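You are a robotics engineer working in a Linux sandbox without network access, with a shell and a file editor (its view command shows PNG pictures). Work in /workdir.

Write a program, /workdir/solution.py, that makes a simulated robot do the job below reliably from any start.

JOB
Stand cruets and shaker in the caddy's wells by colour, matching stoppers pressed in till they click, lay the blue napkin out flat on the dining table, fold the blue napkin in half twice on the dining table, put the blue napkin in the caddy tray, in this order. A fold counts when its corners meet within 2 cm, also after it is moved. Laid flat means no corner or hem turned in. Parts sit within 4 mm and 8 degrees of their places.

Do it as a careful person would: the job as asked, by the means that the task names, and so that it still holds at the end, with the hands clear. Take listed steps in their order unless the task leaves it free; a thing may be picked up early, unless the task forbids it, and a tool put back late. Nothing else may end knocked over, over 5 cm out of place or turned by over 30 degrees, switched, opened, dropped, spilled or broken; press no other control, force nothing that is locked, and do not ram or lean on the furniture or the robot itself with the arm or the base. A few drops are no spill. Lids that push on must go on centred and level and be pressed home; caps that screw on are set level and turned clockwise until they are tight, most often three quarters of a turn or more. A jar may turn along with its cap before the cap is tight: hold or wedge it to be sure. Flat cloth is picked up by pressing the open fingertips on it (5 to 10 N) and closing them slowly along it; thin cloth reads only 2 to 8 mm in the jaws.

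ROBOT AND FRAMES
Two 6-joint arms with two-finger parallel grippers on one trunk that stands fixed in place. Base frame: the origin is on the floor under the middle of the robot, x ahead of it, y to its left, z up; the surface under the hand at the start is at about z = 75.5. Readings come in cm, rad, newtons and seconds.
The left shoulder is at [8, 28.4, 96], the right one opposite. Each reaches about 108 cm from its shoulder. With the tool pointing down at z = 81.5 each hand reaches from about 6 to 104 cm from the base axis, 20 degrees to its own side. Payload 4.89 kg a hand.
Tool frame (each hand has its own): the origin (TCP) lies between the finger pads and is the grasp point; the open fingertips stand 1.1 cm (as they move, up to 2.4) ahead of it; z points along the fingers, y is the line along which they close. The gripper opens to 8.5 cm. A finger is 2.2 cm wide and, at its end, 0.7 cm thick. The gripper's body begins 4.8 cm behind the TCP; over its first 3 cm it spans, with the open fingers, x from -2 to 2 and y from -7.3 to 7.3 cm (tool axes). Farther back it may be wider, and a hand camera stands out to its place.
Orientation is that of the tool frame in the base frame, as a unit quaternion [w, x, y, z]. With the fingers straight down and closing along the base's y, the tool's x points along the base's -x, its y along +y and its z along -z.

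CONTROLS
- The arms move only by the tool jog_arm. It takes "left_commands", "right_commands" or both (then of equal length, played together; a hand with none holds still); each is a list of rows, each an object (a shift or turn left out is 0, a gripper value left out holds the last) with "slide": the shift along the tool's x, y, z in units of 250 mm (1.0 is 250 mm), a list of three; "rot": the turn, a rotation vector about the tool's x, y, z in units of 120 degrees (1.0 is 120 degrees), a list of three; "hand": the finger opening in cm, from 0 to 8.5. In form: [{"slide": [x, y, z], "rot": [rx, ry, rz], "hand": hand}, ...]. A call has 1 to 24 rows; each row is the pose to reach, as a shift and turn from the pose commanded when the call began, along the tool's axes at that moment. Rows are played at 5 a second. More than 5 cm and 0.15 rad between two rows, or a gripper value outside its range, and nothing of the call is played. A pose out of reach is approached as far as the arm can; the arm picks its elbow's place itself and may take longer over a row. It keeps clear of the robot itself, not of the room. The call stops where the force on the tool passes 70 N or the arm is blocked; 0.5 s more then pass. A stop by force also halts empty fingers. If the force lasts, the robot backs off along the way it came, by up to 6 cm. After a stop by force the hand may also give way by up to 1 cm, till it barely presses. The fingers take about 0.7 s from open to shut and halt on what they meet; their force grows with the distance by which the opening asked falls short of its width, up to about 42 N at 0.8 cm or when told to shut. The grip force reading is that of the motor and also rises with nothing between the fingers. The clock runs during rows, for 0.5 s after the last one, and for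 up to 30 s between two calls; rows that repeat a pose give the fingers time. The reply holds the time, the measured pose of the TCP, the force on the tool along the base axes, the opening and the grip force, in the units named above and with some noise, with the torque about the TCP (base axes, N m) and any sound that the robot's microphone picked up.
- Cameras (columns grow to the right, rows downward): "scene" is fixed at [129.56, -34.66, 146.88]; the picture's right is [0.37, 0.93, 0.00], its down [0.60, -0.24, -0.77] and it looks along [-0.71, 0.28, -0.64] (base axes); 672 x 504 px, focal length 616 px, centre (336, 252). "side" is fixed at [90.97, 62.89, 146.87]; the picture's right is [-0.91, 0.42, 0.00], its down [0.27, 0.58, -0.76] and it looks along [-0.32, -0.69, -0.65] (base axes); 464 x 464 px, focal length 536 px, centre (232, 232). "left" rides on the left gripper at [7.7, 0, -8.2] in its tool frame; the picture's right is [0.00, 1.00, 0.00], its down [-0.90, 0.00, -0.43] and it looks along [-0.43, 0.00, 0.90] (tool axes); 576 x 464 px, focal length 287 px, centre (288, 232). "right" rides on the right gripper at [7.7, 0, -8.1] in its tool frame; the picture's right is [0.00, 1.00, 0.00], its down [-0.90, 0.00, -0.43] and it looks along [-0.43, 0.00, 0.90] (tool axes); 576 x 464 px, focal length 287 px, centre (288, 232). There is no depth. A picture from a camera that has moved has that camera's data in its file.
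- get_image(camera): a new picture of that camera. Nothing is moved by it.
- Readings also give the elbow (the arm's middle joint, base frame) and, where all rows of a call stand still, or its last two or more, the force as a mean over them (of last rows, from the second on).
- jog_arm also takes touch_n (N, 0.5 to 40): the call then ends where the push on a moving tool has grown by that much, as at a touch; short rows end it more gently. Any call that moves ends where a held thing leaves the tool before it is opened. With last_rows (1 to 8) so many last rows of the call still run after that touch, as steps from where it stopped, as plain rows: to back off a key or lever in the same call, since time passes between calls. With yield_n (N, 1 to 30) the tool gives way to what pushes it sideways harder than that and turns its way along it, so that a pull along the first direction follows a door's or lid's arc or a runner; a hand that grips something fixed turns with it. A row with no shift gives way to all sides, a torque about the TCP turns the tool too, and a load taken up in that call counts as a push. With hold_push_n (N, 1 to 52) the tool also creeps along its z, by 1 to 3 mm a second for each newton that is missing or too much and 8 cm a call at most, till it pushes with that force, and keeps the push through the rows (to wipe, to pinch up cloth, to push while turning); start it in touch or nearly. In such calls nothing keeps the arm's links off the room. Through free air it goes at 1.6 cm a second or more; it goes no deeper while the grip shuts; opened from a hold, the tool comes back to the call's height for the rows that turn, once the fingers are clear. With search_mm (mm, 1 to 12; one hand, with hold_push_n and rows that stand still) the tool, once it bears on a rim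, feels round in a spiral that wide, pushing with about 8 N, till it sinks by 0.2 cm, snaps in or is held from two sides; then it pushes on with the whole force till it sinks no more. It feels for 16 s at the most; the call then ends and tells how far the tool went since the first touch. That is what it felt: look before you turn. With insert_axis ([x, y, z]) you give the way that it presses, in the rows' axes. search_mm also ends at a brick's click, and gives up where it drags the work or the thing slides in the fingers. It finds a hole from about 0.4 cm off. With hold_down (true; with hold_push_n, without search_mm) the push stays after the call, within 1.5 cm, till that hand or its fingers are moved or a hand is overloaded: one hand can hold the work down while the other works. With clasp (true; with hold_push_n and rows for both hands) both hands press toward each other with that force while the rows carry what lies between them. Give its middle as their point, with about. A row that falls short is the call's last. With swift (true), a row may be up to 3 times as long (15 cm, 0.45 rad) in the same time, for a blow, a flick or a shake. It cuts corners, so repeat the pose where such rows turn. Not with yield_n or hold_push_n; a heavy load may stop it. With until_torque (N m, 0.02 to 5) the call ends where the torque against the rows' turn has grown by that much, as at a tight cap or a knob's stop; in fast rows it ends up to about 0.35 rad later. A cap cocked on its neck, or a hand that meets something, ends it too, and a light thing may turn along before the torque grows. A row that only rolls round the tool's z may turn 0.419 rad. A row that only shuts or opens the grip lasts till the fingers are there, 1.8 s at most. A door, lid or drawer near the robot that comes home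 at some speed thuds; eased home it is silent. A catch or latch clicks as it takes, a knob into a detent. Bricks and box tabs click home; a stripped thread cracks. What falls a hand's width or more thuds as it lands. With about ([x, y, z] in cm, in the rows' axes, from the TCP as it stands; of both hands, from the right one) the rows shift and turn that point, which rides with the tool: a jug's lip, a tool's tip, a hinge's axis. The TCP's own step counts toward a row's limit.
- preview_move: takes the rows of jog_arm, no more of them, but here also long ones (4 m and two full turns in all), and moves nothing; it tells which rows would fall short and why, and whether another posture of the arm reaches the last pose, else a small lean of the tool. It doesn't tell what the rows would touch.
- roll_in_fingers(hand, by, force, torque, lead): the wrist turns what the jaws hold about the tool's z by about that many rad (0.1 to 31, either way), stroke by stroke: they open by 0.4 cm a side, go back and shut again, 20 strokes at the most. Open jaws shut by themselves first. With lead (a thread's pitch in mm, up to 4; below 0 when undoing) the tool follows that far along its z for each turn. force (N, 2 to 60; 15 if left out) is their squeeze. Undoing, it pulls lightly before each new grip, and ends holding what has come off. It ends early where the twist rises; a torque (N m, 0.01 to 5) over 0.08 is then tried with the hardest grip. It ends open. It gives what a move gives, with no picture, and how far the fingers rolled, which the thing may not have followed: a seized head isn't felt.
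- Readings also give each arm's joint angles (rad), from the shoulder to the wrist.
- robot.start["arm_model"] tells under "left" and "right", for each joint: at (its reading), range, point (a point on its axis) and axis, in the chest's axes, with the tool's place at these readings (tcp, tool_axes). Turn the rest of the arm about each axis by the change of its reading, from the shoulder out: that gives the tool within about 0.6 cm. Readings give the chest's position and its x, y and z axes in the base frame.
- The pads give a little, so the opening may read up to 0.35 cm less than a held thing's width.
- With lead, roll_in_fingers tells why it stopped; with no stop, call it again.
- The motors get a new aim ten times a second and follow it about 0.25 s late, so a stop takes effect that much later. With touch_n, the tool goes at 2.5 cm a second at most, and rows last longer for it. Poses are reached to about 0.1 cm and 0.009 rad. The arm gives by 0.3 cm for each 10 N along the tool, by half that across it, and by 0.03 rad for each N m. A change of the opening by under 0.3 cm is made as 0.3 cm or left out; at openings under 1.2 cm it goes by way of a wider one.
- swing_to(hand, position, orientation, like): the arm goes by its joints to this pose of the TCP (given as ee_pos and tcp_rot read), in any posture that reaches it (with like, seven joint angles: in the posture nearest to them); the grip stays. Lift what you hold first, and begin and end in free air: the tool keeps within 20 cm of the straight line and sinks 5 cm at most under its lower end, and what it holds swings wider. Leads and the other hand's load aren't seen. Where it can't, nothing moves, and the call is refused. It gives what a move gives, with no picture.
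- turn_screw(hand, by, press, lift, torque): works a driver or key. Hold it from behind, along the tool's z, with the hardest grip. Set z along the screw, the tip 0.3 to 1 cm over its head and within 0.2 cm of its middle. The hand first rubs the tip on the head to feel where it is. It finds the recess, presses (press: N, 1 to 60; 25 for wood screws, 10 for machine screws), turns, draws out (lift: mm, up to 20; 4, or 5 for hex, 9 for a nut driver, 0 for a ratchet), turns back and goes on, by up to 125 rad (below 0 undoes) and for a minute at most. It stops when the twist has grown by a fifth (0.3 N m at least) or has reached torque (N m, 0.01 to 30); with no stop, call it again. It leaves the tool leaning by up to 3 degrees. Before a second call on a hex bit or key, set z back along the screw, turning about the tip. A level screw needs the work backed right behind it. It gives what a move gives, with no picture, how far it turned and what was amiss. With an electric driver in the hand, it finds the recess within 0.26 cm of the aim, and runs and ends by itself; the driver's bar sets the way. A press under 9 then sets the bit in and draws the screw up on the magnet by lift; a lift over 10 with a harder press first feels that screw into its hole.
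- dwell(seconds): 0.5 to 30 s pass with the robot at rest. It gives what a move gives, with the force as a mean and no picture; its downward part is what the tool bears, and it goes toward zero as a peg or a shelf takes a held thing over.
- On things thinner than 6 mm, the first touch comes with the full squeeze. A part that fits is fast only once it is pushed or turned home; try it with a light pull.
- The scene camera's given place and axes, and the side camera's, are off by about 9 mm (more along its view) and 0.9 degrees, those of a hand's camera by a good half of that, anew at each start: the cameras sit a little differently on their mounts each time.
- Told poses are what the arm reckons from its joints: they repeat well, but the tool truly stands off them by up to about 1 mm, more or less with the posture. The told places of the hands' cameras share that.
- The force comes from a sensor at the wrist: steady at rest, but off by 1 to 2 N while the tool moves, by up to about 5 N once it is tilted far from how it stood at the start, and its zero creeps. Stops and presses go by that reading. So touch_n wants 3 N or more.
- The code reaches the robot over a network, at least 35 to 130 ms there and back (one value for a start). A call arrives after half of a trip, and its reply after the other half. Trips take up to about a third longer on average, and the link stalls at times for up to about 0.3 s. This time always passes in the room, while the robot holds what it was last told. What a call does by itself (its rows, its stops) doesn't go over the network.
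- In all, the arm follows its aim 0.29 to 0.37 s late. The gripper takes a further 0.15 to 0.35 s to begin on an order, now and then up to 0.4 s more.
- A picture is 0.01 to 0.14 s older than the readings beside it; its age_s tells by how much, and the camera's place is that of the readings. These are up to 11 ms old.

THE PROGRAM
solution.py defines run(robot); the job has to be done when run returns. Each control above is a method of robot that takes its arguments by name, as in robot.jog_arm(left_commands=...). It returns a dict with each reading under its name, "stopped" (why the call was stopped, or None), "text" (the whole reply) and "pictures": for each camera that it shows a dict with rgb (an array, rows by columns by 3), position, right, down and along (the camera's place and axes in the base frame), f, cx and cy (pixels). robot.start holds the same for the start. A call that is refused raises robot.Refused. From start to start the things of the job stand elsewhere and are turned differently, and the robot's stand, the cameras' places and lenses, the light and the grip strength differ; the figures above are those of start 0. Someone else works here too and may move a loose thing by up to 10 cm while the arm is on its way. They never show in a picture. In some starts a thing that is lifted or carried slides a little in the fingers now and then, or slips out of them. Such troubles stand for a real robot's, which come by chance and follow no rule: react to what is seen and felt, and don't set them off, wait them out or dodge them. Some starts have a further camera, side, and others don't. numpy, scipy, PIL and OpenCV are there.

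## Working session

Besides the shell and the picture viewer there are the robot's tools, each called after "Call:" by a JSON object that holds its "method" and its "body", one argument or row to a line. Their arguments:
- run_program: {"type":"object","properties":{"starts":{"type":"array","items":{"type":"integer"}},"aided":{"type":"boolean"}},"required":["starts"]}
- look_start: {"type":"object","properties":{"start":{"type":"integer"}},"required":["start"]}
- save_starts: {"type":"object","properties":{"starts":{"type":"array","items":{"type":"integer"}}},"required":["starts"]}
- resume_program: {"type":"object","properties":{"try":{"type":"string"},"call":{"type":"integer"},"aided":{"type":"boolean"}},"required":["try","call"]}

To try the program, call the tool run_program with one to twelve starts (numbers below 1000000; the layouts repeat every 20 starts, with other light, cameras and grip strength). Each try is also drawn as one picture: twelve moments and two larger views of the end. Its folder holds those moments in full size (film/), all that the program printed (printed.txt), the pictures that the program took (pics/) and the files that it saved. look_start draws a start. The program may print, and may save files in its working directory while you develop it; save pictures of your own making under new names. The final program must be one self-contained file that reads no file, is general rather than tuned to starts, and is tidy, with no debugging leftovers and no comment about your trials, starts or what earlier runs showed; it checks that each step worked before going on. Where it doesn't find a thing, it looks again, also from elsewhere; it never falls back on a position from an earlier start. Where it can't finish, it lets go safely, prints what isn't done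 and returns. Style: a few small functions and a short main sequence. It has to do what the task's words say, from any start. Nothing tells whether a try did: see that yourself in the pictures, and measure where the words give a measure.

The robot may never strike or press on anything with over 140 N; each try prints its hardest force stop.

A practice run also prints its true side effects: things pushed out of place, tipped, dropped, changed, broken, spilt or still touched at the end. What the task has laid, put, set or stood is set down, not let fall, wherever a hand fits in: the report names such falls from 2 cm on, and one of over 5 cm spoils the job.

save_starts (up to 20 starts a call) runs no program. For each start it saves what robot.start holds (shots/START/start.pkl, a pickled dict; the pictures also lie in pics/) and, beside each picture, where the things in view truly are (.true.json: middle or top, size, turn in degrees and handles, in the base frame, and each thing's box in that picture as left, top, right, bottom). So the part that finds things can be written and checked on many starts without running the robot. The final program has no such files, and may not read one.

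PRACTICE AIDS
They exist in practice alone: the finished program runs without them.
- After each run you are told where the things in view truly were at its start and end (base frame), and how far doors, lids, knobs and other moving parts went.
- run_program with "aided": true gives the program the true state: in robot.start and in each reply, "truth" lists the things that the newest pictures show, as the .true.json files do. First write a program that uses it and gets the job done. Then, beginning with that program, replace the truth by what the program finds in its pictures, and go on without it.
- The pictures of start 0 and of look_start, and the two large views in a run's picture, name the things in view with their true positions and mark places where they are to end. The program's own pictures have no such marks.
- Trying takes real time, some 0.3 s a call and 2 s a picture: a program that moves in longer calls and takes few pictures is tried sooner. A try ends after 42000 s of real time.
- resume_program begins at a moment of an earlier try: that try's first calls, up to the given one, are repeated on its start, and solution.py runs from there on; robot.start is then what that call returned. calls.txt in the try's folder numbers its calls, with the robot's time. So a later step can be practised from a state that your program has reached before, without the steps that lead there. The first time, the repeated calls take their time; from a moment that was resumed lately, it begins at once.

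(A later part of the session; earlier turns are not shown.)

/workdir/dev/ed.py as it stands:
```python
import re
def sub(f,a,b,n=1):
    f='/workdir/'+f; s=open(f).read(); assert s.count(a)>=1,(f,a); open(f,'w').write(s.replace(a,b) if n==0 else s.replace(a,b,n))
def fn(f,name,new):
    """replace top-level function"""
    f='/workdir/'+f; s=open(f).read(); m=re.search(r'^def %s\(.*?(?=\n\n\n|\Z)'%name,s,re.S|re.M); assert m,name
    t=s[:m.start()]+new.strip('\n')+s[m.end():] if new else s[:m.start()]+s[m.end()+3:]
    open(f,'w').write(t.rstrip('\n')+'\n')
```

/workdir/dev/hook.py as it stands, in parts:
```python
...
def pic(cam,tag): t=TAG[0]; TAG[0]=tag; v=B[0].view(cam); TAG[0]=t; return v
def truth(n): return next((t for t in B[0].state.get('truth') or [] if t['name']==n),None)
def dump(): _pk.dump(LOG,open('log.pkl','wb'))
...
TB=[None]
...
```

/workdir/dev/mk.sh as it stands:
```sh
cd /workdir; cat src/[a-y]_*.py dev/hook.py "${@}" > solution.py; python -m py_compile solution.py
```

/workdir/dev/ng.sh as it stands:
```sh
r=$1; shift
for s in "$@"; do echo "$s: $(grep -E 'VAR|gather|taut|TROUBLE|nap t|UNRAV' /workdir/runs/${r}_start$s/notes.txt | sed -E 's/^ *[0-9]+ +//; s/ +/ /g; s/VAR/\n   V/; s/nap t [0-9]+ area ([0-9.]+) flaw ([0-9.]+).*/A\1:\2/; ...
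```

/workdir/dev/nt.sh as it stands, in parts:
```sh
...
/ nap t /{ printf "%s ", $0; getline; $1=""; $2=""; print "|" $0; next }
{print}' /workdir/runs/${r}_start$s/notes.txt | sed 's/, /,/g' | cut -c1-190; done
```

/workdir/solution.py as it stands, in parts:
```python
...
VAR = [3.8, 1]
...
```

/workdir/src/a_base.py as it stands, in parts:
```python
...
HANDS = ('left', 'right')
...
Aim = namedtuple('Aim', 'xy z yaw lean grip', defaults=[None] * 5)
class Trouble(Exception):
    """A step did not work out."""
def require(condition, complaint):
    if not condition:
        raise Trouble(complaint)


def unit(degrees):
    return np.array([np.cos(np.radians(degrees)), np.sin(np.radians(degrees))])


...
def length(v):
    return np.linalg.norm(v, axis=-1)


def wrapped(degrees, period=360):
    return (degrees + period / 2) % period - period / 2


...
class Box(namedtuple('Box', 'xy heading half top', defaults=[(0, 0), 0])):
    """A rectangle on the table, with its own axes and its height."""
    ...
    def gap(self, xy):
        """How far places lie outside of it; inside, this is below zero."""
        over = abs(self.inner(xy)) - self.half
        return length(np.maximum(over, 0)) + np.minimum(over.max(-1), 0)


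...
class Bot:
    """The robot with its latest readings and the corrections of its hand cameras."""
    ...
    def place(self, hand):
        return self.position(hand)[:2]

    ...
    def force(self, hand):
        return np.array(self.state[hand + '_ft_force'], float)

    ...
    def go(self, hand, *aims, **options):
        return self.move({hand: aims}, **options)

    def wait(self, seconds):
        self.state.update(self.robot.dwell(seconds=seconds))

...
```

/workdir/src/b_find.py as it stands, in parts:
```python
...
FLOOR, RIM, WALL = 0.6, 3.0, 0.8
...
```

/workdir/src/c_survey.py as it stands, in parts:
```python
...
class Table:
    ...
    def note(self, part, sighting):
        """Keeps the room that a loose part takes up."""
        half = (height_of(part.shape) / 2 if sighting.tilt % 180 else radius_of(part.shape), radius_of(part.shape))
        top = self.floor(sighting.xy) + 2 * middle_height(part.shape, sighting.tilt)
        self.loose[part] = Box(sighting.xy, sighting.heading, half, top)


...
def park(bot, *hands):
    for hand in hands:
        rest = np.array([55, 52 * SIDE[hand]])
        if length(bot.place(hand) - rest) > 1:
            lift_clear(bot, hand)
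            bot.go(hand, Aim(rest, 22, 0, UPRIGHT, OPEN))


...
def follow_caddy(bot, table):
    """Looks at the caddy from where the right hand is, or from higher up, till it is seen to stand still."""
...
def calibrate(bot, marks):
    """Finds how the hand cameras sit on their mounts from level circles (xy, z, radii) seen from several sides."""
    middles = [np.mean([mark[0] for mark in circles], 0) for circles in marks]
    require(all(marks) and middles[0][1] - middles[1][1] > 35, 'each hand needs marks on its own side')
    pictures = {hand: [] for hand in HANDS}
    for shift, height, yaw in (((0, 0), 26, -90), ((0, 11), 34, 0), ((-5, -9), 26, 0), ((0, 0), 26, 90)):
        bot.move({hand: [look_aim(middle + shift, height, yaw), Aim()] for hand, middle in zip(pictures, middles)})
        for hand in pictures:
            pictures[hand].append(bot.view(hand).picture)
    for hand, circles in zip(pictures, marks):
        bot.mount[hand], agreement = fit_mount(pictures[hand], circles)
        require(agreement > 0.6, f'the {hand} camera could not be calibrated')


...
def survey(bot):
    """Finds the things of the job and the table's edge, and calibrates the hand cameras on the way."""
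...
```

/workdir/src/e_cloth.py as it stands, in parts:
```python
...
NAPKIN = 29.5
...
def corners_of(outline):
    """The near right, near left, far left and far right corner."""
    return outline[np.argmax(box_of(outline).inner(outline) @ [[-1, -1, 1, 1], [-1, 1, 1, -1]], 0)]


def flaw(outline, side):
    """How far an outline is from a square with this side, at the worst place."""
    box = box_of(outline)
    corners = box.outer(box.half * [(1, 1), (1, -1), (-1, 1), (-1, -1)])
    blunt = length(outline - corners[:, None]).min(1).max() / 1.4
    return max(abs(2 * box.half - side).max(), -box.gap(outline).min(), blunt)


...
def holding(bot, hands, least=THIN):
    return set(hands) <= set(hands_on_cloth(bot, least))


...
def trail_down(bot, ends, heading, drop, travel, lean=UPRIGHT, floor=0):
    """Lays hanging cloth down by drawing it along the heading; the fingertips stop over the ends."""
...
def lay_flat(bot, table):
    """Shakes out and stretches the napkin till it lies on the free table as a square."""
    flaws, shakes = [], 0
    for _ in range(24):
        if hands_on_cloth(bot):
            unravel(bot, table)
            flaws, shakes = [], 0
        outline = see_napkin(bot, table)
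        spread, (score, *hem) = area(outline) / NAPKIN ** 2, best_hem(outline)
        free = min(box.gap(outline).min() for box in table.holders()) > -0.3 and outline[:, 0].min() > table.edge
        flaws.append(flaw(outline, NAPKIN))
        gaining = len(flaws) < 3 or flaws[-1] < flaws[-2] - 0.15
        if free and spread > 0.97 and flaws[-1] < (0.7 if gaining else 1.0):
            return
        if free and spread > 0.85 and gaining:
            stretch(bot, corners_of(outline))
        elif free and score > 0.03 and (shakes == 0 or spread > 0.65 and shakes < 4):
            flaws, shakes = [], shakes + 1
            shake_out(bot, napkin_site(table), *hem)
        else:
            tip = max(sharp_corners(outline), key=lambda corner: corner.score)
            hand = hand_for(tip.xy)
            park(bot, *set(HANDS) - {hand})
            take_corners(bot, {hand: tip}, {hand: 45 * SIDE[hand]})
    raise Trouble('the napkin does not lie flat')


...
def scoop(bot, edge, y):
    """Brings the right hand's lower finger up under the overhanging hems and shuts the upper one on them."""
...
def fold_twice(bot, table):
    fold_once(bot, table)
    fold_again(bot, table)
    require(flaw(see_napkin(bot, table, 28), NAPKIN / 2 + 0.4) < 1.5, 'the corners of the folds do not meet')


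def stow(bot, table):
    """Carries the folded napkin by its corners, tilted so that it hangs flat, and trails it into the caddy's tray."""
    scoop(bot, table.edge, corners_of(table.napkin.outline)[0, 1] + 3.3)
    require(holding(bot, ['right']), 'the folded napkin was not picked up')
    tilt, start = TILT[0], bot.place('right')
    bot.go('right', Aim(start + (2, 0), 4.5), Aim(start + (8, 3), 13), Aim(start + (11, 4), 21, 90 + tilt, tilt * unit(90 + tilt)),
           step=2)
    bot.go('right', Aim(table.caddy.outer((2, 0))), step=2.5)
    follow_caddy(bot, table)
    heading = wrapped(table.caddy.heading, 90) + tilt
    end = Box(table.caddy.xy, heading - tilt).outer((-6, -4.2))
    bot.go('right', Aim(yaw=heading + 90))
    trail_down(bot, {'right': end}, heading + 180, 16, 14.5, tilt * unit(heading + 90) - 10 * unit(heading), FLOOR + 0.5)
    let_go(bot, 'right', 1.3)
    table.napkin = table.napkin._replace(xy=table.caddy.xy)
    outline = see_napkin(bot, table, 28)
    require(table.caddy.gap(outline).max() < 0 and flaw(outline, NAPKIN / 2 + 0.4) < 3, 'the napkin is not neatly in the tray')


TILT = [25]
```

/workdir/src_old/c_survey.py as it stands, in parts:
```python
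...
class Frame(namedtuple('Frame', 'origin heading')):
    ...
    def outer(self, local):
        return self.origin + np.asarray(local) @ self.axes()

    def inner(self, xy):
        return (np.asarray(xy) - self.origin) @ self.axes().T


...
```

View /workdir/dev/m0.png

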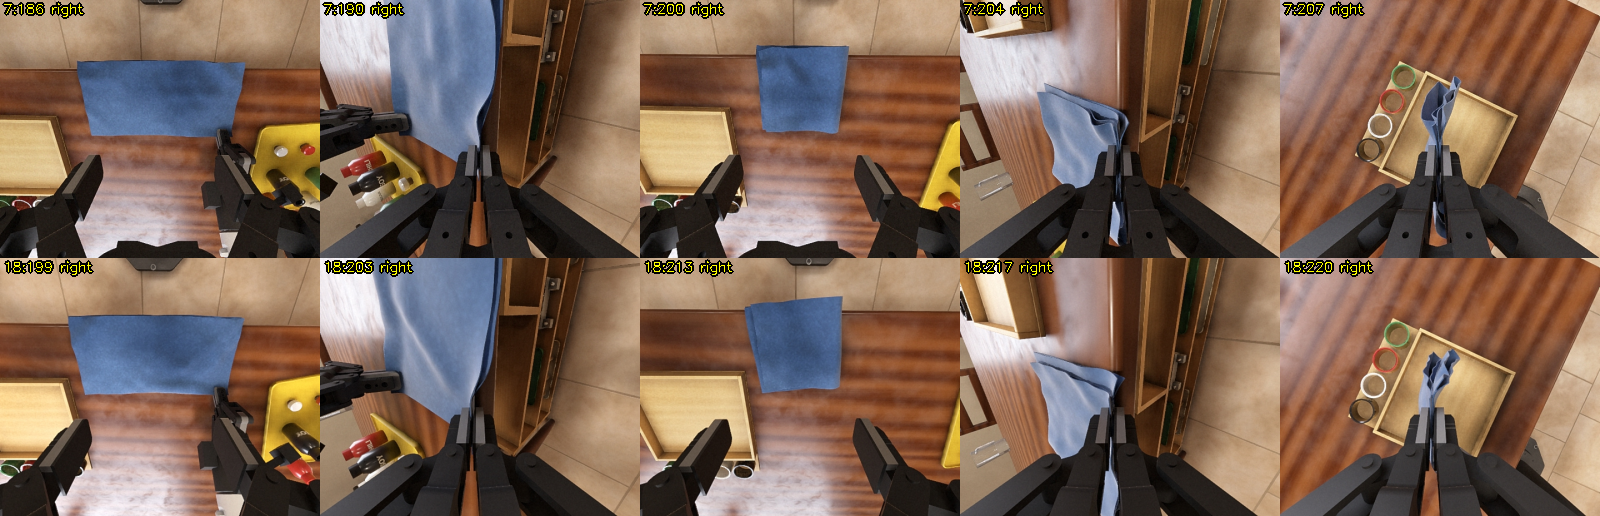

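```bash
cd /workdir/dev; python - <<'E'
from ed import *
f='src/e_cloth.py'
fn(f,'stow','''
def stow(bot, table):
    """Carries the folded napkin by its corners, tilted so that it hangs flat, and trails it across the caddy's tray."""
    scoop(bot, table.edge, corners_of(table.napkin.outline)[0, 1] + 3.3)
    require(holding(bot, ['right']), 'the folded napkin was not picked up')
    start, tilt = bot.place('right'), 28
    bot.go('right', Aim(start + (2, 0), 4.5), Aim(start + (8, 3), 13), Aim(start + (11, 4), 22, lean=(0, tilt)), step=2)
    bot.go('right', Aim(table.caddy.xy, yaw=tilt, lean=tilt * unit(tilt)), step=2.5)
    follow_caddy(bot, table)
    tray = Box(table.caddy.xy, wrapped(table.caddy.heading, 90) - 90)
    behind = tray.heading + tilt
    bot.go('right', Aim(yaw=behind + 90))
    trail_down(bot, {'right': tray.outer((-5.7, -4.2))}, behind + 180, 17, VAR[0],
               tilt * unit(behind + 90) - VAR[2] * unit(behind), FLOOR + 0.5)
    let_go(bot, 'right', VAR[1])
    table.napkin = table.napkin._replace(xy=table.caddy.xy)
    outline = see_napkin(bot, table, 28)
    require(table.caddy.gap(outline).max() < 0 and flaw(outline, NAPKIN / 2 + 0.4) < 3, 'the napkin is not neatly in the tray')
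''')
sub(f,"TILT = [25]","VAR = [21, 1.3, 10]")
sub(f,"spread > 0.85 and gaining","spread > 0.84 and gaining")
sub('src/c_survey.py','''    middles = [np.mean([mark[0] for mark in circles], 0) for circles in marks]
    require(all(marks) and middles[0][1] - middles[1][1] > 35, 'each hand needs marks on its own side')
''','''    middles = [np.mean([mark[0] for mark in circles], 0) for circles in marks if circles]
    require(len(middles) == 2 and middles[0][1] - middles[1][1] > 35, 'each hand needs marks on its own side')
''')
E
cat > stowlog.py <<'E'
def tray_gaps(tag):
    t,c=truth('blue napkin'),TB[0].caddy
    if not t: return
    K=np.array(t['own_corners']); D=length(K[:,None]-K)
    note('   ST',tag,'G%.1f'%D.max(),np.c_[c.inner(K[:,:2]),K[:,2]-76.1].round(1).tolist())
_lg=let_go
def let_go(bot,hand,opening):
    if TAG[0]!='stow': return _lg(bot,hand,opening)
    pic('right','st1'); tray_gaps('held'); note('   F',bot.force('right'))
    bot.go(hand, Aim(grip=opening), Aim()); pic('right','st2'); tray_gaps('open')
    _lg(bot,hand,opening); pic('right','st3'); tray_gaps('free')
E
cat > x_cl2.py <<'E'
_sn=see_napkin
def see_napkin(bot,table,h=40):
    o=_sn(bot,table,h)
    if bot.state['t']>620 and h==40: raise Trouble('time up')
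    return o
def run(robot):
    bot=Bot(robot)
    k=int(bot.robot.start['left_ee_pos'][0]*100+bot.robot.start['right_ee_pos'][1]*100)%2
    VAR[1]=(1.3,3)[k]; note('VAR',VAR)
    try:
        table=survey(bot)
        for k in range(8):
            try:
                if bot.state['t']>620: break
                lay_flat(bot,table); fold_twice(bot,table)
            except Trouble: bot.wait(1); continue
            stow(bot,table); break
        park(bot,*HANDS)
    except Trouble: pass
    finally: dump()
E
sh mk.sh dev/stowlog.py dev/x_cl2.py
```

```text
(no output)
```

Call:
{"method": "run_program", "body": {
  "starts": [2,5,7,9,10,11,13,15,16,17,18,19],
  "aided": true
}}

```text
start 2: the program ran to its end; ended at 386 s after 176 calls; force stops 0; side effects: none; picture: runs/043_start2/film.png
truly, at the start (base frame, cm): table caddy middle [76.0, -36.0, 77.0], turned -90.0 degrees; soy cruet middle [74.6, 22.7, 80.0], turned -91.0 degrees; vinegar cruet middle [82.2, 31.7, 80.0], turned -91.0 degrees; chili cruet middle [82.1, 22.7, 80.0], turned -91.0 degrees; sesame shaker middle [74.7, 31.7, 79.2], turned -91.0 degrees; black stopper middle [67.2, 32.8, 77.0], turned -91.0 degrees; white stopper middle [67.1, 21.8, 77.0], turned -91.0 degrees; red stopper middle [67.2, 27.3, 77.0], turned -91.0 degrees; blue napkin middle [76.5, -2.9, 77.4], its own corners [[67.6, -9.1, 75.7], [70.0, -0.1, 75.6], [74.3, 11.3, 77.3], [87.2, -8.7, 75.6]], 33% lying open; dining table top [95.0, -5.0, 75.5], turned 90.0 degrees; caddy tray top [72.9, -36.0, 76.1], turned -90.0 degrees; yellow drying tray middle [74.2, 27.2, 76.0], turned -91.0 degrees
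truly, at the end (base frame, cm): table caddy middle [76.0, -36.0, 77.0], turned -90.0 degrees; soy cruet middle [74.6, 22.7, 80.0], turned -91.0 degrees; vinegar cruet middle [82.2, 31.7, 80.0], turned -91.0 degrees; chili cruet middle [82.1, 22.7, 80.0], turned -91.0 degrees; sesame shaker middle [74.7, 31.7, 79.2], turned -91.0 degrees; black stopper middle [67.2, 32.8, 77.0], turned -91.0 degrees; white stopper middle [67.1, 21.8, 77.0], turned -91.0 degrees; red stopper middle [67.2, 27.3, 77.0], turned -91.0 degrees; blue napkin middle [72.6, -35.0, 76.4], its own corners [[64.8, -28.7, 76.2], [65.2, -29.0, 76.4], [65.3, -28.7, 76.9], [65.0, -28.8, 76.2]], 26% lying open; dining table top [95.0, -5.0, 75.5], turned 90.0 degrees; caddy tray top [72.9, -36.0, 76.1], turned -90.0 degrees; yellow drying tray middle [74.2, 27.2, 76.0], turned -91.0 degrees

start 5: the program ran to its end; ended at 391 s after 171 calls; force stops 0; side effects: none; picture: runs/043_start5/film.png
truly, at the start (base frame, cm): table caddy middle [64.9, -42.2, 77.0], turned -93.0 degrees; soy cruet middle [63.0, 17.6, 80.0], turned -96.0 degrees; vinegar cruet middle [71.4, 25.8, 80.0], turned -96.0 degrees; chili cruet middle [70.5, 16.9, 80.0], turned -96.0 degrees; sesame shaker middle [63.9, 26.6, 79.2], turned -96.0 degrees; black stopper middle [56.5, 28.3, 77.0], turned -96.0 degrees; white stopper middle [55.4, 17.4, 77.0], turned -96.0 degrees; red stopper middle [56.0, 22.9, 77.0], turned -96.0 degrees; blue napkin middle [66.5, -7.9, 77.4], its own corners [[57.6, -14.1, 75.7], [60.0, -5.1, 75.6], [64.3, 6.3, 77.3], [77.2, -13.7, 75.6]], 33% lying open; dining table top [85.0, -10.0, 75.5], turned 90.0 degrees; caddy tray top [61.8, -42.1, 76.1], turned -93.0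 degrees; yellow drying tray middle [62.9, 22.2, 76.0], turned -96.0 degrees
truly, at the end (base frame, cm): table caddy middle [64.9, -42.2, 77.0], turned -93.0 degrees; soy cruet middle [63.0, 17.6, 80.0], turned -96.0 degrees; vinegar cruet middle [71.4, 25.8, 80.0], turned -96.0 degrees; chili cruet middle [70.5, 16.9, 80.0], turned -96.0 degrees; sesame shaker middle [63.9, 26.6, 79.2], turned -96.0 degrees; black stopper middle [56.5, 28.3, 77.0], turned -96.0 degrees; white stopper middle [55.4, 17.4, 77.0], turned -96.0 degrees; red stopper middle [56.0, 22.9, 77.0], turned -96.0 degrees; blue napkin middle [60.4, -41.1, 76.4], its own corners [[54.0, -33.3, 76.3], [55.3, -33.4, 76.4], [55.2, -33.6, 77.2], [54.2, -33.3, 76.2]], 26% lying open; dining table top [85.0, -10.0, 75.5], turned 90.0 degrees; caddy tray top [61.8, -42.1, 76.1], turned -93.0 degrees; yellow drying tray middle [62.9, 22.2, 76.0], turned -96.0 degrees

start 7: the program ran to its end; ended at 362 s after 165 calls; force stops 0; side effects: none; picture: runs/043_start7/film.png
truly, at the start (base frame, cm): table caddy middle [69.8, -31.9, 77.0], turned -91.0 degrees; soy cruet middle [71.5, 26.7, 80.0], turned -86.0 degrees; vinegar cruet middle [78.4, 36.2, 80.0], turned -86.0 degrees; chili cruet middle [79.0, 27.2, 80.0], turned -86.0 degrees; sesame shaker middle [70.9, 35.7, 79.2], turned -86.0 degrees; black stopper middle [63.3, 36.2, 77.0], turned -86.0 degrees; white stopper middle [64.1, 25.2, 77.0], turned -86.0 degrees; red stopper middle [63.7, 30.7, 77.0], turned -86.0 degrees; blue napkin middle [71.5, 2.1, 77.4], its own corners [[62.6, -4.1, 75.7], [65.0, 4.9, 75.6], [69.3, 16.3, 77.3], [82.2, -3.7, 75.6]], 33% lying open; dining table top [90.0, 0.0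, 75.5], turned 90.0 degrees; caddy tray top [66.7, -31.9, 76.1], turned -91.0 degrees; yellow drying tray middle [70.7, 31.2, 76.0], turned -86.0 degrees
truly, at the end (base frame, cm): table caddy middle [69.8, -31.9, 77.0], turned -91.0 degrees; soy cruet middle [71.5, 26.7, 80.0], turned -86.0 degrees; vinegar cruet middle [78.4, 36.2, 80.0], turned -86.0 degrees; chili cruet middle [79.0, 27.2, 80.0], turned -86.0 degrees; sesame shaker middle [70.9, 35.7, 79.2], turned -86.0 degrees; black stopper middle [63.3, 36.2, 77.0], turned -86.0 degrees; white stopper middle [64.1, 25.2, 77.0], turned -86.0 degrees; red stopper middle [63.7, 30.7, 77.0], turned -86.0 degrees; blue napkin middle [66.1, -30.6, 76.4], its own corners [[58.8, -24.1, 76.3], [59.3, -24.3, 76.4], [59.3, -24.7, 77.4], [58.9, -24.2, 76.2]], 26% lying open; dining table top [90.0, 0.0, 75.5], turned 90.0 degrees; caddy tray top [66.7, -31.9, 76.1], turned -91.0 degrees; yellow drying tray middle [70.7, 31.2, 76.0], turned -86.0 degrees

start 9: the program ran to its end; ended at 431 s after 191 calls; force stops 0; side effects: none; picture: runs/043_start9/film.png
truly, at the start (base frame, cm): table caddy middle [64.9, -46.1, 77.0], turned -90.0 degrees; soy cruet middle [65.6, 12.5, 80.0], turned -87.0 degrees; vinegar cruet middle [72.7, 21.9, 80.0], turned -87.0 degrees; chili cruet middle [73.1, 12.9, 80.0], turned -87.0 degrees; sesame shaker middle [65.2, 21.5, 79.2], turned -87.0 degrees; black stopper middle [57.6, 22.1, 77.0], turned -87.0 degrees; white stopper middle [58.2, 11.1, 77.0], turned -87.0 degrees; red stopper middle [57.9, 16.6, 77.0], turned -87.0 degrees; blue napkin middle [66.5, -12.9, 77.4], its own corners [[57.6, -19.1, 75.7], [60.0, -10.1, 75.6], [64.3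, 1.3, 77.3], [77.2, -18.7, 75.6]], 33% lying open; dining table top [85.0, -15.0, 75.5], turned 90.0 degrees; caddy tray top [61.8, -46.1, 76.1], turned -90.0 degrees; yellow drying tray middle [64.9, 17.0, 76.0], turned -87.0 degrees
truly, at the end (base frame, cm): table caddy middle [64.9, -46.1, 77.0], turned -90.0 degrees; soy cruet middle [65.6, 12.5, 80.0], turned -87.0 degrees; vinegar cruet middle [72.7, 21.9, 80.0], turned -87.0 degrees; chili cruet middle [73.1, 12.9, 80.0], turned -87.0 degrees; sesame shaker middle [65.2, 21.5, 79.2], turned -87.0 degrees; black stopper middle [57.6, 22.1, 77.0], turned -87.0 degrees; white stopper middle [58.2, 11.1, 77.0], turned -87.0 degrees; red stopper middle [57.9, 16.6, 77.0], turned -87.0 degrees; blue napkin middle [52.1, -17.9, 75.9], its own corners [[41.6, -26.3, 75.4], [59.6, -25.0, 75.6], [56.7, -25.6, 76.0], [41.8, -26.0, 75.3]], 35% lying open; dining table top [85.0, -15.0, 75.5], turned 90.0 degrees; caddy tray top [61.8, -46.1, 76.1], turned -90.0 degrees; yellow drying tray middle [64.9, 17.0, 76.0], turned -87.0 degrees

start 10: the program ran to its end; ended at 372 s after 166 calls; force stops 0; side effects: none; picture: runs/043_start10/film.png
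truly, at the start (base frame, cm): table caddy middle [65.6, -37.1, 77.0], turned -93.0 degrees; soy cruet middle [62.7, 21.8, 80.0], turned -93.0 degrees; vinegar cruet middle [70.7, 30.4, 80.0], turned -93.0 degrees; chili cruet middle [70.2, 21.4, 80.0], turned -93.0 degrees; sesame shaker middle [63.2, 30.8, 79.2], turned -93.0 degrees; black stopper middle [55.8, 32.2, 77.0], turned -93.0 degrees; white stopper middle [55.2, 21.3, 77.0], turned -93.0 degrees; red stopper middle [55.5, 26.7, 77.0], turned -93.0 degrees; blue napkin middle [66.5, -2.9, 77.4], its own corners [[57.6, -9.1, 75.7], [60.0, -0.1, 75.6], [64.3, 11.3, 77.3], [77.2, -8.7, 75.6]], 33% lying open; dining table top [85.0, -5.0, 75.5], turned 90.0 degrees; caddy tray top [62.5, -37.0, 76.1], turned -93.0 degrees; yellow drying tray middle [62.5, 26.3, 76.0], turned -93.0 degrees
truly, at the end (base frame, cm): table caddy middle [65.6, -37.1, 77.0], turned -93.0 degrees; soy cruet middle [62.7, 21.8, 80.0], turned -93.0 degrees; vinegar cruet middle [70.7, 30.4, 80.0], turned -93.0 degrees; chili cruet middle [70.2, 21.4, 80.0], turned -93.0 degrees; sesame shaker middle [63.2, 30.8, 79.2], turned -93.0 degrees; black stopper middle [55.8, 32.2, 77.0], turned -93.0 degrees; white stopper middle [55.2, 21.3, 77.0], turned -93.0 degrees; red stopper middle [55.5, 26.7, 77.0], turned -93.0 degrees; blue napkin middle [61.3, -35.8, 76.4], its own corners [[54.7, -28.3, 76.3], [55.6, -28.3, 76.3], [55.5, -28.6, 76.4], [54.8, -28.4, 76.2]], 26% lying open; dining table top [85.0, -5.0, 75.5], turned 90.0 degrees; caddy tray top [62.5, -37.0, 76.1], turned -93.0 degrees; yellow drying tray middle [62.5, 26.3, 76.0], turned -93.0 degrees

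start 11: the program ran to its end; ended at 387 s after 176 calls; force stops 0; side effects: none; picture: runs/043_start11/film.png
truly, at the start (base frame, cm): table caddy middle [63.2, -31.8, 77.0], turned -89.0 degrees; soy cruet middle [64.4, 27.5, 80.0], turned -89.0 degrees; vinegar cruet middle [71.8, 36.6, 80.0], turned -89.0 degrees; chili cruet middle [71.9, 27.6, 80.0], turned -89.0 degrees; sesame shaker middle [64.3, 36.5, 79.2], turned -89.0 degrees; black stopper middle [56.8, 37.4, 77.0], turned -89.0 degrees; white stopper middle [56.9, 26.4, 77.0], turned -89.0 degrees; red stopper middle [56.8, 31.9, 77.0], turned -89.0 degrees; blue napkin middle [66.5, 2.1, 77.4], its own corners [[57.6, -4.1, 75.7], [60.0, 4.9, 75.6], [64.3, 16.3, 77.3], [77.2, -3.7, 75.6]], 33% lying open; dining table top [85.0, 0.0, 75.5], turned 90.0 degrees; caddy tray top [60.1, -31.8, 76.1], turned -89.0 degrees; yellow drying tray middle [63.8, 32.0, 76.0], turned -89.0 degrees
truly, at the end (base frame, cm): table caddy middle [63.2, -31.8, 77.0], turned -89.0 degrees; soy cruet middle [64.4, 27.5, 80.0], turned -89.0 degrees; vinegar cruet middle [71.8, 36.6, 80.0], turned -89.0 degrees; chili cruet middle [71.9, 27.6, 80.0], turned -89.0 degrees; sesame shaker middle [64.3, 36.5, 79.2], turned -89.0 degrees; black stopper middle [56.8, 37.4, 77.0], turned -89.0 degrees; white stopper middle [56.9, 26.4, 77.0], turned -89.0 degrees; red stopper middle [56.8, 31.9, 77.0], turned -89.0 degrees; blue napkin middle [59.8, -30.9, 76.4], its own corners [[52.2, -24.5, 76.2], [52.7, -24.6, 76.4], [52.5, -24.9, 77.6], [52.4, -24.5, 76.2]], 26% lying open; dining table top [85.0, 0.0, 75.5], turned 90.0 degrees; caddy tray top [60.1, -31.8, 76.1], turned -89.0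 degrees; yellow drying tray middle [63.8, 32.0, 76.0], turned -89.0 degrees

start 13: the program ran to its end; ended at 363 s after 163 calls; force stops 0; side effects: none; picture: runs/043_start13/film.png
truly, at the start (base frame, cm): table caddy middle [64.7, -46.7, 77.0], turned -91.0 degrees; soy cruet middle [65.7, 12.1, 80.0], turned -94.0 degrees; vinegar cruet middle [73.7, 20.6, 80.0], turned -94.0 degrees; chili cruet middle [73.2, 11.6, 80.0], turned -94.0 degrees; sesame shaker middle [66.2, 21.0, 79.2], turned -94.0 degrees; black stopper middle [58.8, 22.5, 77.0], turned -94.0 degrees; white stopper middle [58.1, 11.5, 77.0], turned -94.0 degrees; red stopper middle [58.5, 17.0, 77.0], turned -94.0 degrees; blue napkin middle [66.5, -12.8, 77.4], its own corners [[57.6, -19.1, 75.7], [60.0, -10.1, 75.6], [64.3, 1.4, 77.3], [77.2, -18.6, 75.6]], 33% lying open; dining table top [85.0, -15.0, 75.5], turned 90.0 degrees; caddy tray top [61.6, -46.6, 76.1], turned -91.0 degrees; yellow drying tray middle [65.5, 16.6, 76.0], turned -94.0 degrees
truly, at the end (base frame, cm): table caddy middle [64.7, -46.7, 77.0], turned -91.0 degrees; soy cruet middle [65.7, 12.1, 80.0], turned -94.0 degrees; vinegar cruet middle [73.7, 20.6, 80.0], turned -94.0 degrees; chili cruet middle [73.2, 11.6, 80.0], turned -94.0 degrees; sesame shaker middle [66.2, 21.0, 79.2], turned -94.0 degrees; black stopper middle [58.8, 22.5, 77.0], turned -94.0 degrees; white stopper middle [58.1, 11.5, 77.0], turned -94.0 degrees; red stopper middle [58.5, 17.0, 77.0], turned -94.0 degrees; blue napkin middle [51.8, -20.2, 76.3], its own corners [[41.6, -26.6, 75.5], [59.5, -27.4, 75.6], [56.8, -27.2, 75.9], [41.7, -26.3, 75.2]], 28% lying open; dining table top [85.0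, -15.0, 75.5], turned 90.0 degrees; caddy tray top [61.6, -46.6, 76.1], turned -91.0 degrees; yellow drying tray middle [65.5, 16.6, 76.0], turned -94.0 degrees

start 15: the program ran to its end; ended at 394 s after 182 calls; force stops 0; side effects: none; picture: runs/043_start15/film.png
truly, at the start (base frame, cm): table caddy middle [65.0, -47.3, 77.0], turned -85.0 degrees; soy cruet middle [65.5, 12.3, 80.0], turned -93.0 degrees; vinegar cruet middle [73.3, 21.0, 80.0], turned -93.0 degrees; chili cruet middle [72.9, 12.0, 80.0], turned -93.0 degrees; sesame shaker middle [65.9, 21.3, 79.2], turned -93.0 degrees; black stopper middle [58.4, 22.6, 77.0], turned -93.0 degrees; white stopper middle [57.9, 11.7, 77.0], turned -93.0 degrees; red stopper middle [58.2, 17.2, 77.0], turned -93.0 degrees; blue napkin middle [66.5, -12.8, 77.4], its own corners [[57.6, -19.1, 75.7], [60.0, -10.1, 75.6], [64.3, 1.4, 77.3], [77.2, -18.6, 75.6]], 33% lying open; dining table top [85.0, -15.0, 75.5], turned 90.0 degrees; caddy tray top [61.9, -47.6, 76.1], turned -85.0 degrees; yellow drying tray middle [65.2, 16.8, 76.0], turned -93.0 degrees
truly, at the end (base frame, cm): table caddy middle [65.0, -47.3, 77.0], turned -85.0 degrees; soy cruet middle [65.5, 12.3, 80.0], turned -93.0 degrees; vinegar cruet middle [73.3, 21.0, 80.0], turned -93.0 degrees; chili cruet middle [72.9, 12.0, 80.0], turned -93.0 degrees; sesame shaker middle [65.9, 21.3, 79.2], turned -93.0 degrees; black stopper middle [58.4, 22.6, 77.0], turned -93.0 degrees; white stopper middle [57.9, 11.7, 77.0], turned -93.0 degrees; red stopper middle [58.2, 17.2, 77.0], turned -93.0 degrees; blue napkin middle [51.6, -19.3, 76.4], its own corners [[41.7, -25.5, 75.4], [58.2, -24.0, 75.6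], [56.7, -24.9, 75.7], [41.8, -25.2, 75.2]], 28% lying open; dining table top [85.0, -15.0, 75.5], turned 90.0 degrees; caddy tray top [61.9, -47.6, 76.1], turned -85.0 degrees; yellow drying tray middle [65.2, 16.8, 76.0], turned -93.0 degrees

start 16: the program ran to its end; ended at 667 s after 258 calls; force stops 0; side effects: none; picture: runs/043_start16/film.png
truly, at the start (base frame, cm): table caddy middle [64.8, -42.5, 77.0], turned -85.0 degrees; soy cruet middle [65.3, 16.8, 80.0], turned -80.0 degrees; vinegar cruet middle [71.0, 27.0, 80.0], turned -80.0 degrees; chili cruet middle [72.7, 18.1, 80.0], turned -80.0 degrees; sesame shaker middle [63.7, 25.6, 79.2], turned -80.0 degrees; black stopper middle [56.1, 25.2, 77.0], turned -80.0 degrees; white stopper middle [58.1, 14.4, 77.0], turned -80.0 degrees; red stopper middle [57.1, 19.8, 77.0], turned -80.0 degrees; blue napkin middle [66.5, -7.8, 77.4], its own corners [[57.6, -14.1, 75.7], [60.0, -5.1, 75.6], [64.3, 6.4, 77.3], [77.2, -13.6, 75.6]], 33% lying open; dining table top [85.0, -10.0, 75.5], turned 90.0 degrees; caddy tray top [61.7, -42.7, 76.1], turned -85.0 degrees; yellow drying tray middle [64.0, 21.1, 76.0], turned -80.0 degrees
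truly, at the end (base frame, cm): table caddy middle [64.8, -42.5, 77.0], turned -85.0 degrees; soy cruet middle [65.3, 16.8, 80.0], turned -80.0 degrees; vinegar cruet middle [71.0, 27.0, 80.0], turned -80.0 degrees; chili cruet middle [72.7, 18.1, 80.0], turned -80.0 degrees; sesame shaker middle [63.7, 25.6, 79.2], turned -80.0 degrees; black stopper middle [56.1, 25.2, 77.0], turned -80.0 degrees; white stopper middle [58.1, 14.4, 77.0], turned -80.0 degrees; red stopper middle [57.1, 19.8, 77.0], turned -80.0 degrees; blue napkin middle [63.0, -14.4, 75.9], its own corners [[81.0, -25.3, 75.6], [58.3, -21.1, 75.6], [54.1, 4.1, 75.6], [55.5, -19.7, 75.6]], 50% lying open; dining table top [85.0, -10.0, 75.5], turned 90.0 degrees; caddy tray top [61.7, -42.7, 76.1], turned -85.0 degrees; yellow drying tray middle [64.0, 21.1, 76.0], turned -80.0 degrees

start 17: the program ran to its end; ended at 552 s after 234 calls; force stops 0; side effects: none; picture: runs/043_start17/film.png
truly, at the start (base frame, cm): table caddy middle [66.7, -36.8, 77.0], turned -91.0 degrees; soy cruet middle [65.8, 22.6, 80.0], turned -92.0 degrees; vinegar cruet middle [73.6, 31.4, 80.0], turned -92.0 degrees; chili cruet middle [73.3, 22.4, 80.0], turned -92.0 degrees; sesame shaker middle [66.1, 31.6, 79.2], turned -92.0 degrees; black stopper middle [58.6, 32.8, 77.0], turned -92.0 degrees; white stopper middle [58.3, 21.8, 77.0], turned -92.0 degrees; red stopper middle [58.4, 27.3, 77.0], turned -92.0 degrees; blue napkin middle [66.5, -2.9, 77.4], its own corners [[57.6, -9.1, 75.7], [60.0, -0.1, 75.6], [64.3, 11.3, 77.3], [77.2, -8.7, 75.6]], 33% lying open; dining table top [85.0, -5.0, 75.5], turned 90.0 degrees; caddy tray top [63.6, -36.8, 76.1], turned -91.0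 degrees; yellow drying tray middle [65.4, 27.1, 76.0], turned -92.0 degrees
truly, at the end (base frame, cm): table caddy middle [66.7, -36.8, 77.0], turned -91.0 degrees; soy cruet middle [65.8, 22.6, 80.0], turned -92.0 degrees; vinegar cruet middle [73.6, 31.4, 80.0], turned -92.0 degrees; chili cruet middle [73.3, 22.4, 80.0], turned -92.0 degrees; sesame shaker middle [66.1, 31.6, 79.2], turned -92.0 degrees; black stopper middle [58.6, 32.8, 77.0], turned -92.0 degrees; white stopper middle [58.3, 21.8, 77.0], turned -92.0 degrees; red stopper middle [58.4, 27.3, 77.0], turned -92.0 degrees; blue napkin middle [62.2, -35.6, 76.4], its own corners [[55.7, -28.2, 76.6], [55.9, -28.4, 76.7], [56.1, -28.5, 77.0], [56.1, -28.1, 76.2]], 26% lying open; dining table top [85.0, -5.0, 75.5], turned 90.0 degrees; caddy tray top [63.6, -36.8, 76.1], turned -91.0 degrees; yellow drying tray middle [65.4, 27.1, 76.0], turned -92.0 degrees

start 18: the program ran to its end; ended at 368 s after 172 calls; force stops 0; side effects: none; picture: runs/043_start18/film.png
truly, at the start (base frame, cm): table caddy middle [66.0, -26.0, 77.0], turned -90.0 degrees; soy cruet middle [65.1, 32.7, 80.0], turned -78.0 degrees; vinegar cruet middle [70.6, 43.0, 80.0], turned -78.0 degrees; chili cruet middle [72.5, 34.2, 80.0], turned -78.0 degrees; sesame shaker middle [63.3, 41.5, 79.2], turned -78.0 degrees; black stopper middle [55.7, 40.9, 77.0], turned -78.0 degrees; white stopper middle [58.0, 30.1, 77.0], turned -78.0 degrees; red stopper middle [56.9, 35.5, 77.0], turned -78.0 degrees; blue napkin middle [66.5, 7.1, 77.4], its own corners [[57.6, 0.9, 75.7], [60.0, 9.9, 75.6], [64.3, 21.3, 77.3], [77.2, 1.3, 75.6]], 33% lying open; dining table top [85.0, 5.0,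 75.5], turned 90.0 degrees; caddy tray top [62.9, -26.0, 76.1], turned -90.0 degrees; yellow drying tray middle [63.7, 37.0, 76.0], turned -78.0 degrees
truly, at the end (base frame, cm): table caddy middle [66.0, -26.0, 77.0], turned -90.0 degrees; soy cruet middle [65.1, 32.7, 80.0], turned -78.0 degrees; vinegar cruet middle [70.6, 43.0, 80.0], turned -78.0 degrees; chili cruet middle [72.5, 34.2, 80.0], turned -78.0 degrees; sesame shaker middle [63.3, 41.5, 79.2], turned -78.0 degrees; black stopper middle [55.7, 40.9, 77.0], turned -78.0 degrees; white stopper middle [58.0, 30.1, 77.0], turned -78.0 degrees; red stopper middle [56.9, 35.5, 77.0], turned -78.0 degrees; blue napkin middle [62.5, -25.2, 76.4], its own corners [[54.8, -18.6, 76.2], [55.4, -19.1, 76.4], [55.5, -19.2, 76.8], [55.1, -18.7, 76.2]], 26% lying open; dining table top [85.0, 5.0, 75.5], turned 90.0 degrees; caddy tray top [62.9, -26.0, 76.1], turned -90.0 degrees; yellow drying tray middle [63.7, 37.0, 76.0], turned -78.0 degrees

start 19: the program ran to its end; ended at 346 s after 156 calls; force stops 0; side effects: none; picture: runs/043_start19/film.png
truly, at the start (base frame, cm): table caddy middle [63.4, -37.4, 77.0], turned -95.0 degrees; soy cruet middle [65.3, 23.0, 80.0], turned -84.0 degrees; vinegar cruet middle [71.9, 32.7, 80.0], turned -84.0 degrees; chili cruet middle [72.8, 23.8, 80.0], turned -84.0 degrees; sesame shaker middle [64.5, 32.0, 79.2], turned -84.0 degrees; black stopper middle [56.9, 32.3, 77.0], turned -84.0 degrees; white stopper middle [58.0, 21.3, 77.0], turned -84.0 degrees; red stopper middle [57.4, 26.8, 77.0], turned -84.0 degrees; blue napkin middle [66.5, -2.9, 77.4], its own corners [[57.6, -9.1, 75.7], [60.0, -0.1, 75.6], [64.3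, 11.3, 77.3], [77.2, -8.7, 75.6]], 33% lying open; dining table top [85.0, -5.0, 75.5], turned 90.0 degrees; caddy tray top [60.4, -37.1, 76.1], turned -95.0 degrees; yellow drying tray middle [64.4, 27.5, 76.0], turned -84.0 degrees
truly, at the end (base frame, cm): table caddy middle [63.4, -37.4, 77.0], turned -95.0 degrees; soy cruet middle [65.3, 23.0, 80.0], turned -84.0 degrees; vinegar cruet middle [71.9, 32.7, 80.0], turned -84.0 degrees; chili cruet middle [72.8, 23.8, 80.0], turned -84.0 degrees; sesame shaker middle [64.5, 32.0, 79.2], turned -84.0 degrees; black stopper middle [56.9, 32.3, 77.0], turned -84.0 degrees; white stopper middle [58.0, 21.3, 77.0], turned -84.0 degrees; red stopper middle [57.4, 26.8, 77.0], turned -84.0 degrees; blue napkin middle [59.5, -36.2, 76.4], its own corners [[52.8, -28.6, 76.2], [53.3, -29.2, 76.3], [53.4, -29.4, 77.3], [52.6, -28.8, 76.2]], 26% lying open; dining table top [85.0, -5.0, 75.5], turned 90.0 degrees; caddy tray top [60.4, -37.1, 76.1], turned -95.0 degrees; yellow drying tray middle [64.4, 27.5, 76.0], turned -84.0 degrees
```

```bash
cd /workdir/dev; sh ng.sh 043 2 5 7 10 17 9 11 13 15 16 18 19 | tr -d '\n' | sed -E 's/([0-9]+): +V/\n\1: V/g'; echo; for s in 2 5 7 10 17 9 11 13 15 16 18 19; do echo == $s; grep -hE "survey t|pre MAX| ST |caddy off" ../runs/043_start$s/notes.txt | sed 's/, /,/g; s/  */ /g' | cut -c1-110; done
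```

```text
2: V 21 3 10 A0.33:10.31 r 0.35 l 0.24 taut 21.93 A0.94:1.7 A0.99:0.73 A0.99:0.74 l 0.29 r 0.19 A0.25:0.63 A0.26:0.55 
5: V 21 3 10 A0.33:10.27 r 0.31 l 0.23 taut 22.94 A0.96:1.73 A1.0:0.78 A1.0:0.73 l 0.31 r 0.29 A0.26:0.56 A0.27:0.83 
7: V 21 3 10 A0.33:10.33 r 0.21 l 0.21 taut 21.76 A0.87:5.47 A0.99:0.48 l 0.24 r 0.21 A0.25:0.76 A0.26:0.63 
10: V 21 3 10 A0.33:10.27 r 0.23 l 0.23 taut 22.33 A0.91:4.24 A1.0:0.52 l 0.23 r 0.29 A0.25:0.6 A0.27:0.72 
17: V 21 3 10 A0.32:10.39 r 0.31 l 0.19 taut 22.36 A0.88:4.27 A0.91:1.43 A0.97:0.63 A0.97:0.57 l 0.43 r 0.36 taut 24.2 A0.93:1.72 A0.98:0.54 l 0.29 r 0.29 A0.25:0.77 A0.26:0.41 
9: V 21 1.3 10 A0.33:10.32 r 0.31 l 0.24 taut 22.06 A0.96:1.59 A1.0:0.54 l 0.27 r 0.2 TROUBLE an arm did not get to where it was sent UNRAVEL left TROUBLE an arm did not get to where it was sent UNRAVEL left TROUBLE an arm did not get to where it was sent UNRAVEL left TROUBLE an arm did not get to where it was sent UNRAVEL left TROUBLE an arm did not get to where it was sent UNRAVEL left TROUBLE an arm did not get to where it was sent UNRAVEL left TROUBLE an arm did not get to where it was sent UNRAVEL left TROUBLE an arm did not get to where it was sent 
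11: V 21 1.3 10 A0.33:10.34 r 0.21 l 0.21 taut 22.2 A0.95:2.04 A0.99:0.51 l 0.21 r 0.21 A0.25:0.83 A0.26:0.65 
13: V 21 1.3 10 A0.33:10.28 r 0.25 l 0.25 taut 22.35 A0.94:1.69 A1.0:0.67 l 0.25 r 0.19 TROUBLE an arm did not get to where it was sent UNRAVEL left TROUBLE an arm did not get to where it was sent UNRAVEL left TROUBLE an arm did not get to where it was sent UNRAVEL left TROUBLE an arm did not get to where it was sent UNRAVEL left TROUBLE an arm did not get to where it was sent UNRAVEL left TROUBLE an arm did not get to where it was sent UNRAVEL left TROUBLE an arm did not get to where it was sent UNRAVEL left TROUBLE an arm did not get to where it was sent 
15: V 21 1.3 10 A0.33:10.34 r 0.19 l 0.19 taut 21.89 A0.89:4.58 A0.98:0.92 A0.99:0.78 l 0.19 r 0.19 TROUBLE an arm did not get to where it was sent UNRAVEL left TROUBLE an arm did not get to where it was sent UNRAVEL left TROUBLE an arm did not get to where it was sent UNRAVEL left TROUBLE an arm did not get to where it was sent UNRAVEL left TROUBLE an arm did not get to where it was sent UNRAVEL left TROUBLE an arm did not get to where it was sent UNRAVEL left TROUBLE an arm did not get to where it was sent UNRAVEL left TROUBLE an arm did not get to where it was sent 
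16: V 21 1.3 10 A0.33:10.27 r 0.24 l 0.24 taut 20.96 A0.81:4.53 l 0.33 r 0.29 taut 19.71 A0.81:4.04 l 0.33 r 0.29 taut 20.12 A0.83:3.92 r 0.24 l 0.29 taut 22.33 A0.97:2.87 A0.91:2.21 A0.96:2.35 r 0.0 r 0.33 UNRAVEL right l 0.04 l 0.33 taut 34.24 A0.47:11.35 l 0.24 r 0.15 r 0.68 taut 20.4 A0.49:11.38 TROUBLE time up 
18: V 21 1.3 10 A0.33:10.37 r 0.2 l 0.2 taut 22.51 A0.89:4.49 A0.98:0.72 A0.98:0.83 l 0.2 r 0.2 A0.25:0.62 A0.27:0.62 
19: V 21 1.3 10 A0.33:10.3 r 0.2 l 0.2 taut 22.13 A0.88:5.63 A1.0:0.52 l 0.2 r 0.2 A0.25:0.54 A0.27:0.75 
== 2
 84 survey t 161.0 edge 52.42 [72.94,-35.94] 0.0 [73.82,27.51] [24.79,19.75] greenredwhiteblack
 155 pre MAX 0.6 [[0.1,-0.3],[0.1,0.2],[-0.2,0.1],[0.2,0.2]] x -0.37 top 76.8
 166 ST held G1.0 [[-6.8,5.1,3.6],[-6.1,4.8,3.5],[-6.1,4.7,3.9],[-6.5,5.2,3.1]]
 168 ST open G0.6 [[-7.6,6.4,2.4],[-7.2,6.2,2.5],[-7.3,6.3,2.8],[-7.4,6.4,2.2]]
 171 ST free G0.9 [[-8.1,7.2,0.1],[-7.7,6.9,0.3],[-7.6,7.2,0.8],[-7.9,7.1,0.1]]
== 5
 86 survey t 172.7 edge 42.47 [61.9,-42.12] -2.5 [62.91,21.58] [25.46,20.32] greenredwhiteblack
 150 pre MAX 1.3 [[0.1,-0.5],[-0.4,0.7],[0.0,0.2],[0.1,-0.3]] x -0.62 top 77.0
 161 ST held G1.7 [[-6.7,5.1,3.8],[-5.4,5.5,3.8],[-5.2,4.4,3.9],[-6.5,5.3,3.6]]
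 163 ST open G1.4 [[-7.6,7.0,3.2],[-6.2,6.9,3.3],[-6.4,6.5,3.7],[-7.3,7.1,3.0]]
 166 ST free G1.5 [[-8.3,8.4,0.2],[-7.0,8.4,0.3],[-7.1,8.2,1.1],[-8.1,8.4,0.1]]
== 7
 75 survey t 138.6 edge 47.45 [66.76,-31.98] -0.5 [70.76,30.56] [24.67,19.65] greenredwhiteblack
 140 pre MAX 1.4 [[-0.1,-0.2],[-0.2,0.2],[0.3,-0.1],[0.0,0.1]] x -0.65 top 77.1
 155 ST held G1.3 [[-6.4,5.1,4.0],[-6.1,5.0,3.8],[-5.7,4.2,3.9],[-6.3,5.3,3.6]]
 157 ST open G1.0 [[-7.4,6.6,3.1],[-6.9,6.3,3.0],[-7.0,5.8,3.2],[-7.2,6.7,2.7]]
 160 ST free G1.4 [[-8.2,7.8,0.2],[-7.7,7.6,0.3],[-7.6,7.2,1.3],[-8.1,7.7,0.1]]
== 10
 85 survey t 166.8 edge 42.45 [62.38,-37.02] -3.5 [63.31,26.74] [25.05,19.93] greenredwhiteblack
 145 pre MAX 1.0 [[0.0,-0.4],[-0.2,0.5],[0.2,0.1],[0.0,-0.1]] x -0.75 top 76.8
 156 ST held G0.9 [[-6.6,5.0,4.2],[-5.8,5.3,4.0],[-6.1,5.0,4.0],[-6.6,5.5,3.7]]
 158 ST open G0.9 [[-7.6,6.8,3.3],[-6.7,6.7,3.4],[-6.9,6.6,3.4],[-7.4,7.0,2.9]]
 161 ST free G0.9 [[-8.2,8.3,0.2],[-7.3,8.3,0.2],[-7.4,8.0,0.3],[-8.1,8.2,0.1]]
== 17
 85 survey t 162.9 edge 42.42 [63.52,-36.72] -0.5 [65.36,28.15] [25.45,20.48] greenredwhiteblack
 213 pre MAX 1.0 [[0.0,-0.1],[-0.1,-0.0],[0.0,-0.2],[0.0,0.4]] x -0.55 top 77.2
 224 ST held G1.9 [[-6.5,5.2,3.8],[-6.4,5.1,3.9],[-6.6,5.0,4.0],[-6.2,6.5,2.9]]
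 226 ST open G1.1 [[-7.4,6.9,3.1],[-7.2,6.8,3.3],[-7.2,6.8,3.4],[-7.0,7.3,2.4]]
 229 ST free G0.9 [[-8.1,8.3,0.5],[-7.9,8.1,0.6],[-7.7,8.0,0.9],[-7.7,8.4,0.1]]
== 9
 112 survey t 240.2 edge 42.44 [61.66,-46.2] 0.0 [65.06,16.43] [25.16,20.02] greenredwhiteblack
== 11
 95 survey t 184.7 edge 42.48 [60.1,-31.92] 0.5 [64.3,32.7] [24.6,19.8] greenredwhiteblack
 155 pre MAX 1.5 [[-0.0,-0.2],[-0.1,0.2],[0.2,-0.2],[-0.0,0.3]] x -0.56 top 77.0
 166 ST held G1.6 [[-6.4,5.3,3.6],[-6.0,5.0,3.6],[-5.8,4.2,4.0],[-6.2,5.5,3.2]]
 168 ST open G1.3 [[-6.8,5.7,3.4],[-6.3,5.6,3.5],[-6.6,4.9,3.9],[-6.4,5.9,3.1]]
 171 ST free G1.5 [[-7.9,7.5,0.1],[-7.4,7.4,0.3],[-7.6,7.1,1.5],[-7.7,7.5,0.1]]
== 13
 84 survey t 172.0 edge 42.44 [61.54,-46.62] -1.5 [64.81,16.5] [24.93,20.1] greenredwhiteblack
== 15
 87 survey t 170.6 edge 42.45 [61.9,-47.7] 5.5 [65.11,16.87] [23.84,19.62] greenredwhiteblack
== 16
 86 survey t 171.6 edge 42.44 [61.6,-42.72] 5.0 [62.81,21.76] [24.28,19.34] greenredwhiteblack
== 18
 78 survey t 146.8 edge 42.39 [62.86,-25.86] 0.0 [63.08,36.7] [24.22,19.32] greenredwhiteblack
 149 pre MAX 1.2 [[-0.2,-0.4],[0.0,0.2],[0.2,0.0],[-0.2,0.1]] x -0.44 top 76.8
 162 ST held G0.6 [[-6.6,5.0,3.8],[-6.4,4.6,3.4],[-6.3,4.6,3.6],[-6.3,5.2,3.4]]
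 164 ST open G0.8 [[-6.9,5.5,3.6],[-6.6,5.2,3.2],[-6.6,5.1,3.4],[-6.5,5.8,3.1]]
 167 ST free G1.1 [[-8.1,7.3,0.1],[-7.5,6.8,0.3],[-7.4,6.7,0.7],[-7.8,7.2,0.1]]
== 19
 75 survey t 145.0 edge 42.45 [60.28,-37.08] -4.5 [64.18,27.42] [24.53,19.53] greenredwhiteblack
 135 pre MAX 1.3 [[-0.2,-0.2],[0.3,0.3],[-0.0,0.2],[-0.1,-0.2]] x -0.55 top 76.9
 146 ST held G1.1 [[-6.5,4.8,4.0],[-6.2,4.8,3.5],[-5.9,4.4,4.0],[-6.8,5.1,3.7]]
 148 ST open G1.0 [[-7.0,5.5,3.8],[-6.7,5.4,3.4],[-6.6,5.1,3.8],[-7.1,5.8,3.4]]
 151 ST free G1.5 [[-8.2,7.9,0.1],[-7.6,7.3,0.2],[-7.5,7.1,1.2],[-8.4,7.6,0.1]]
```

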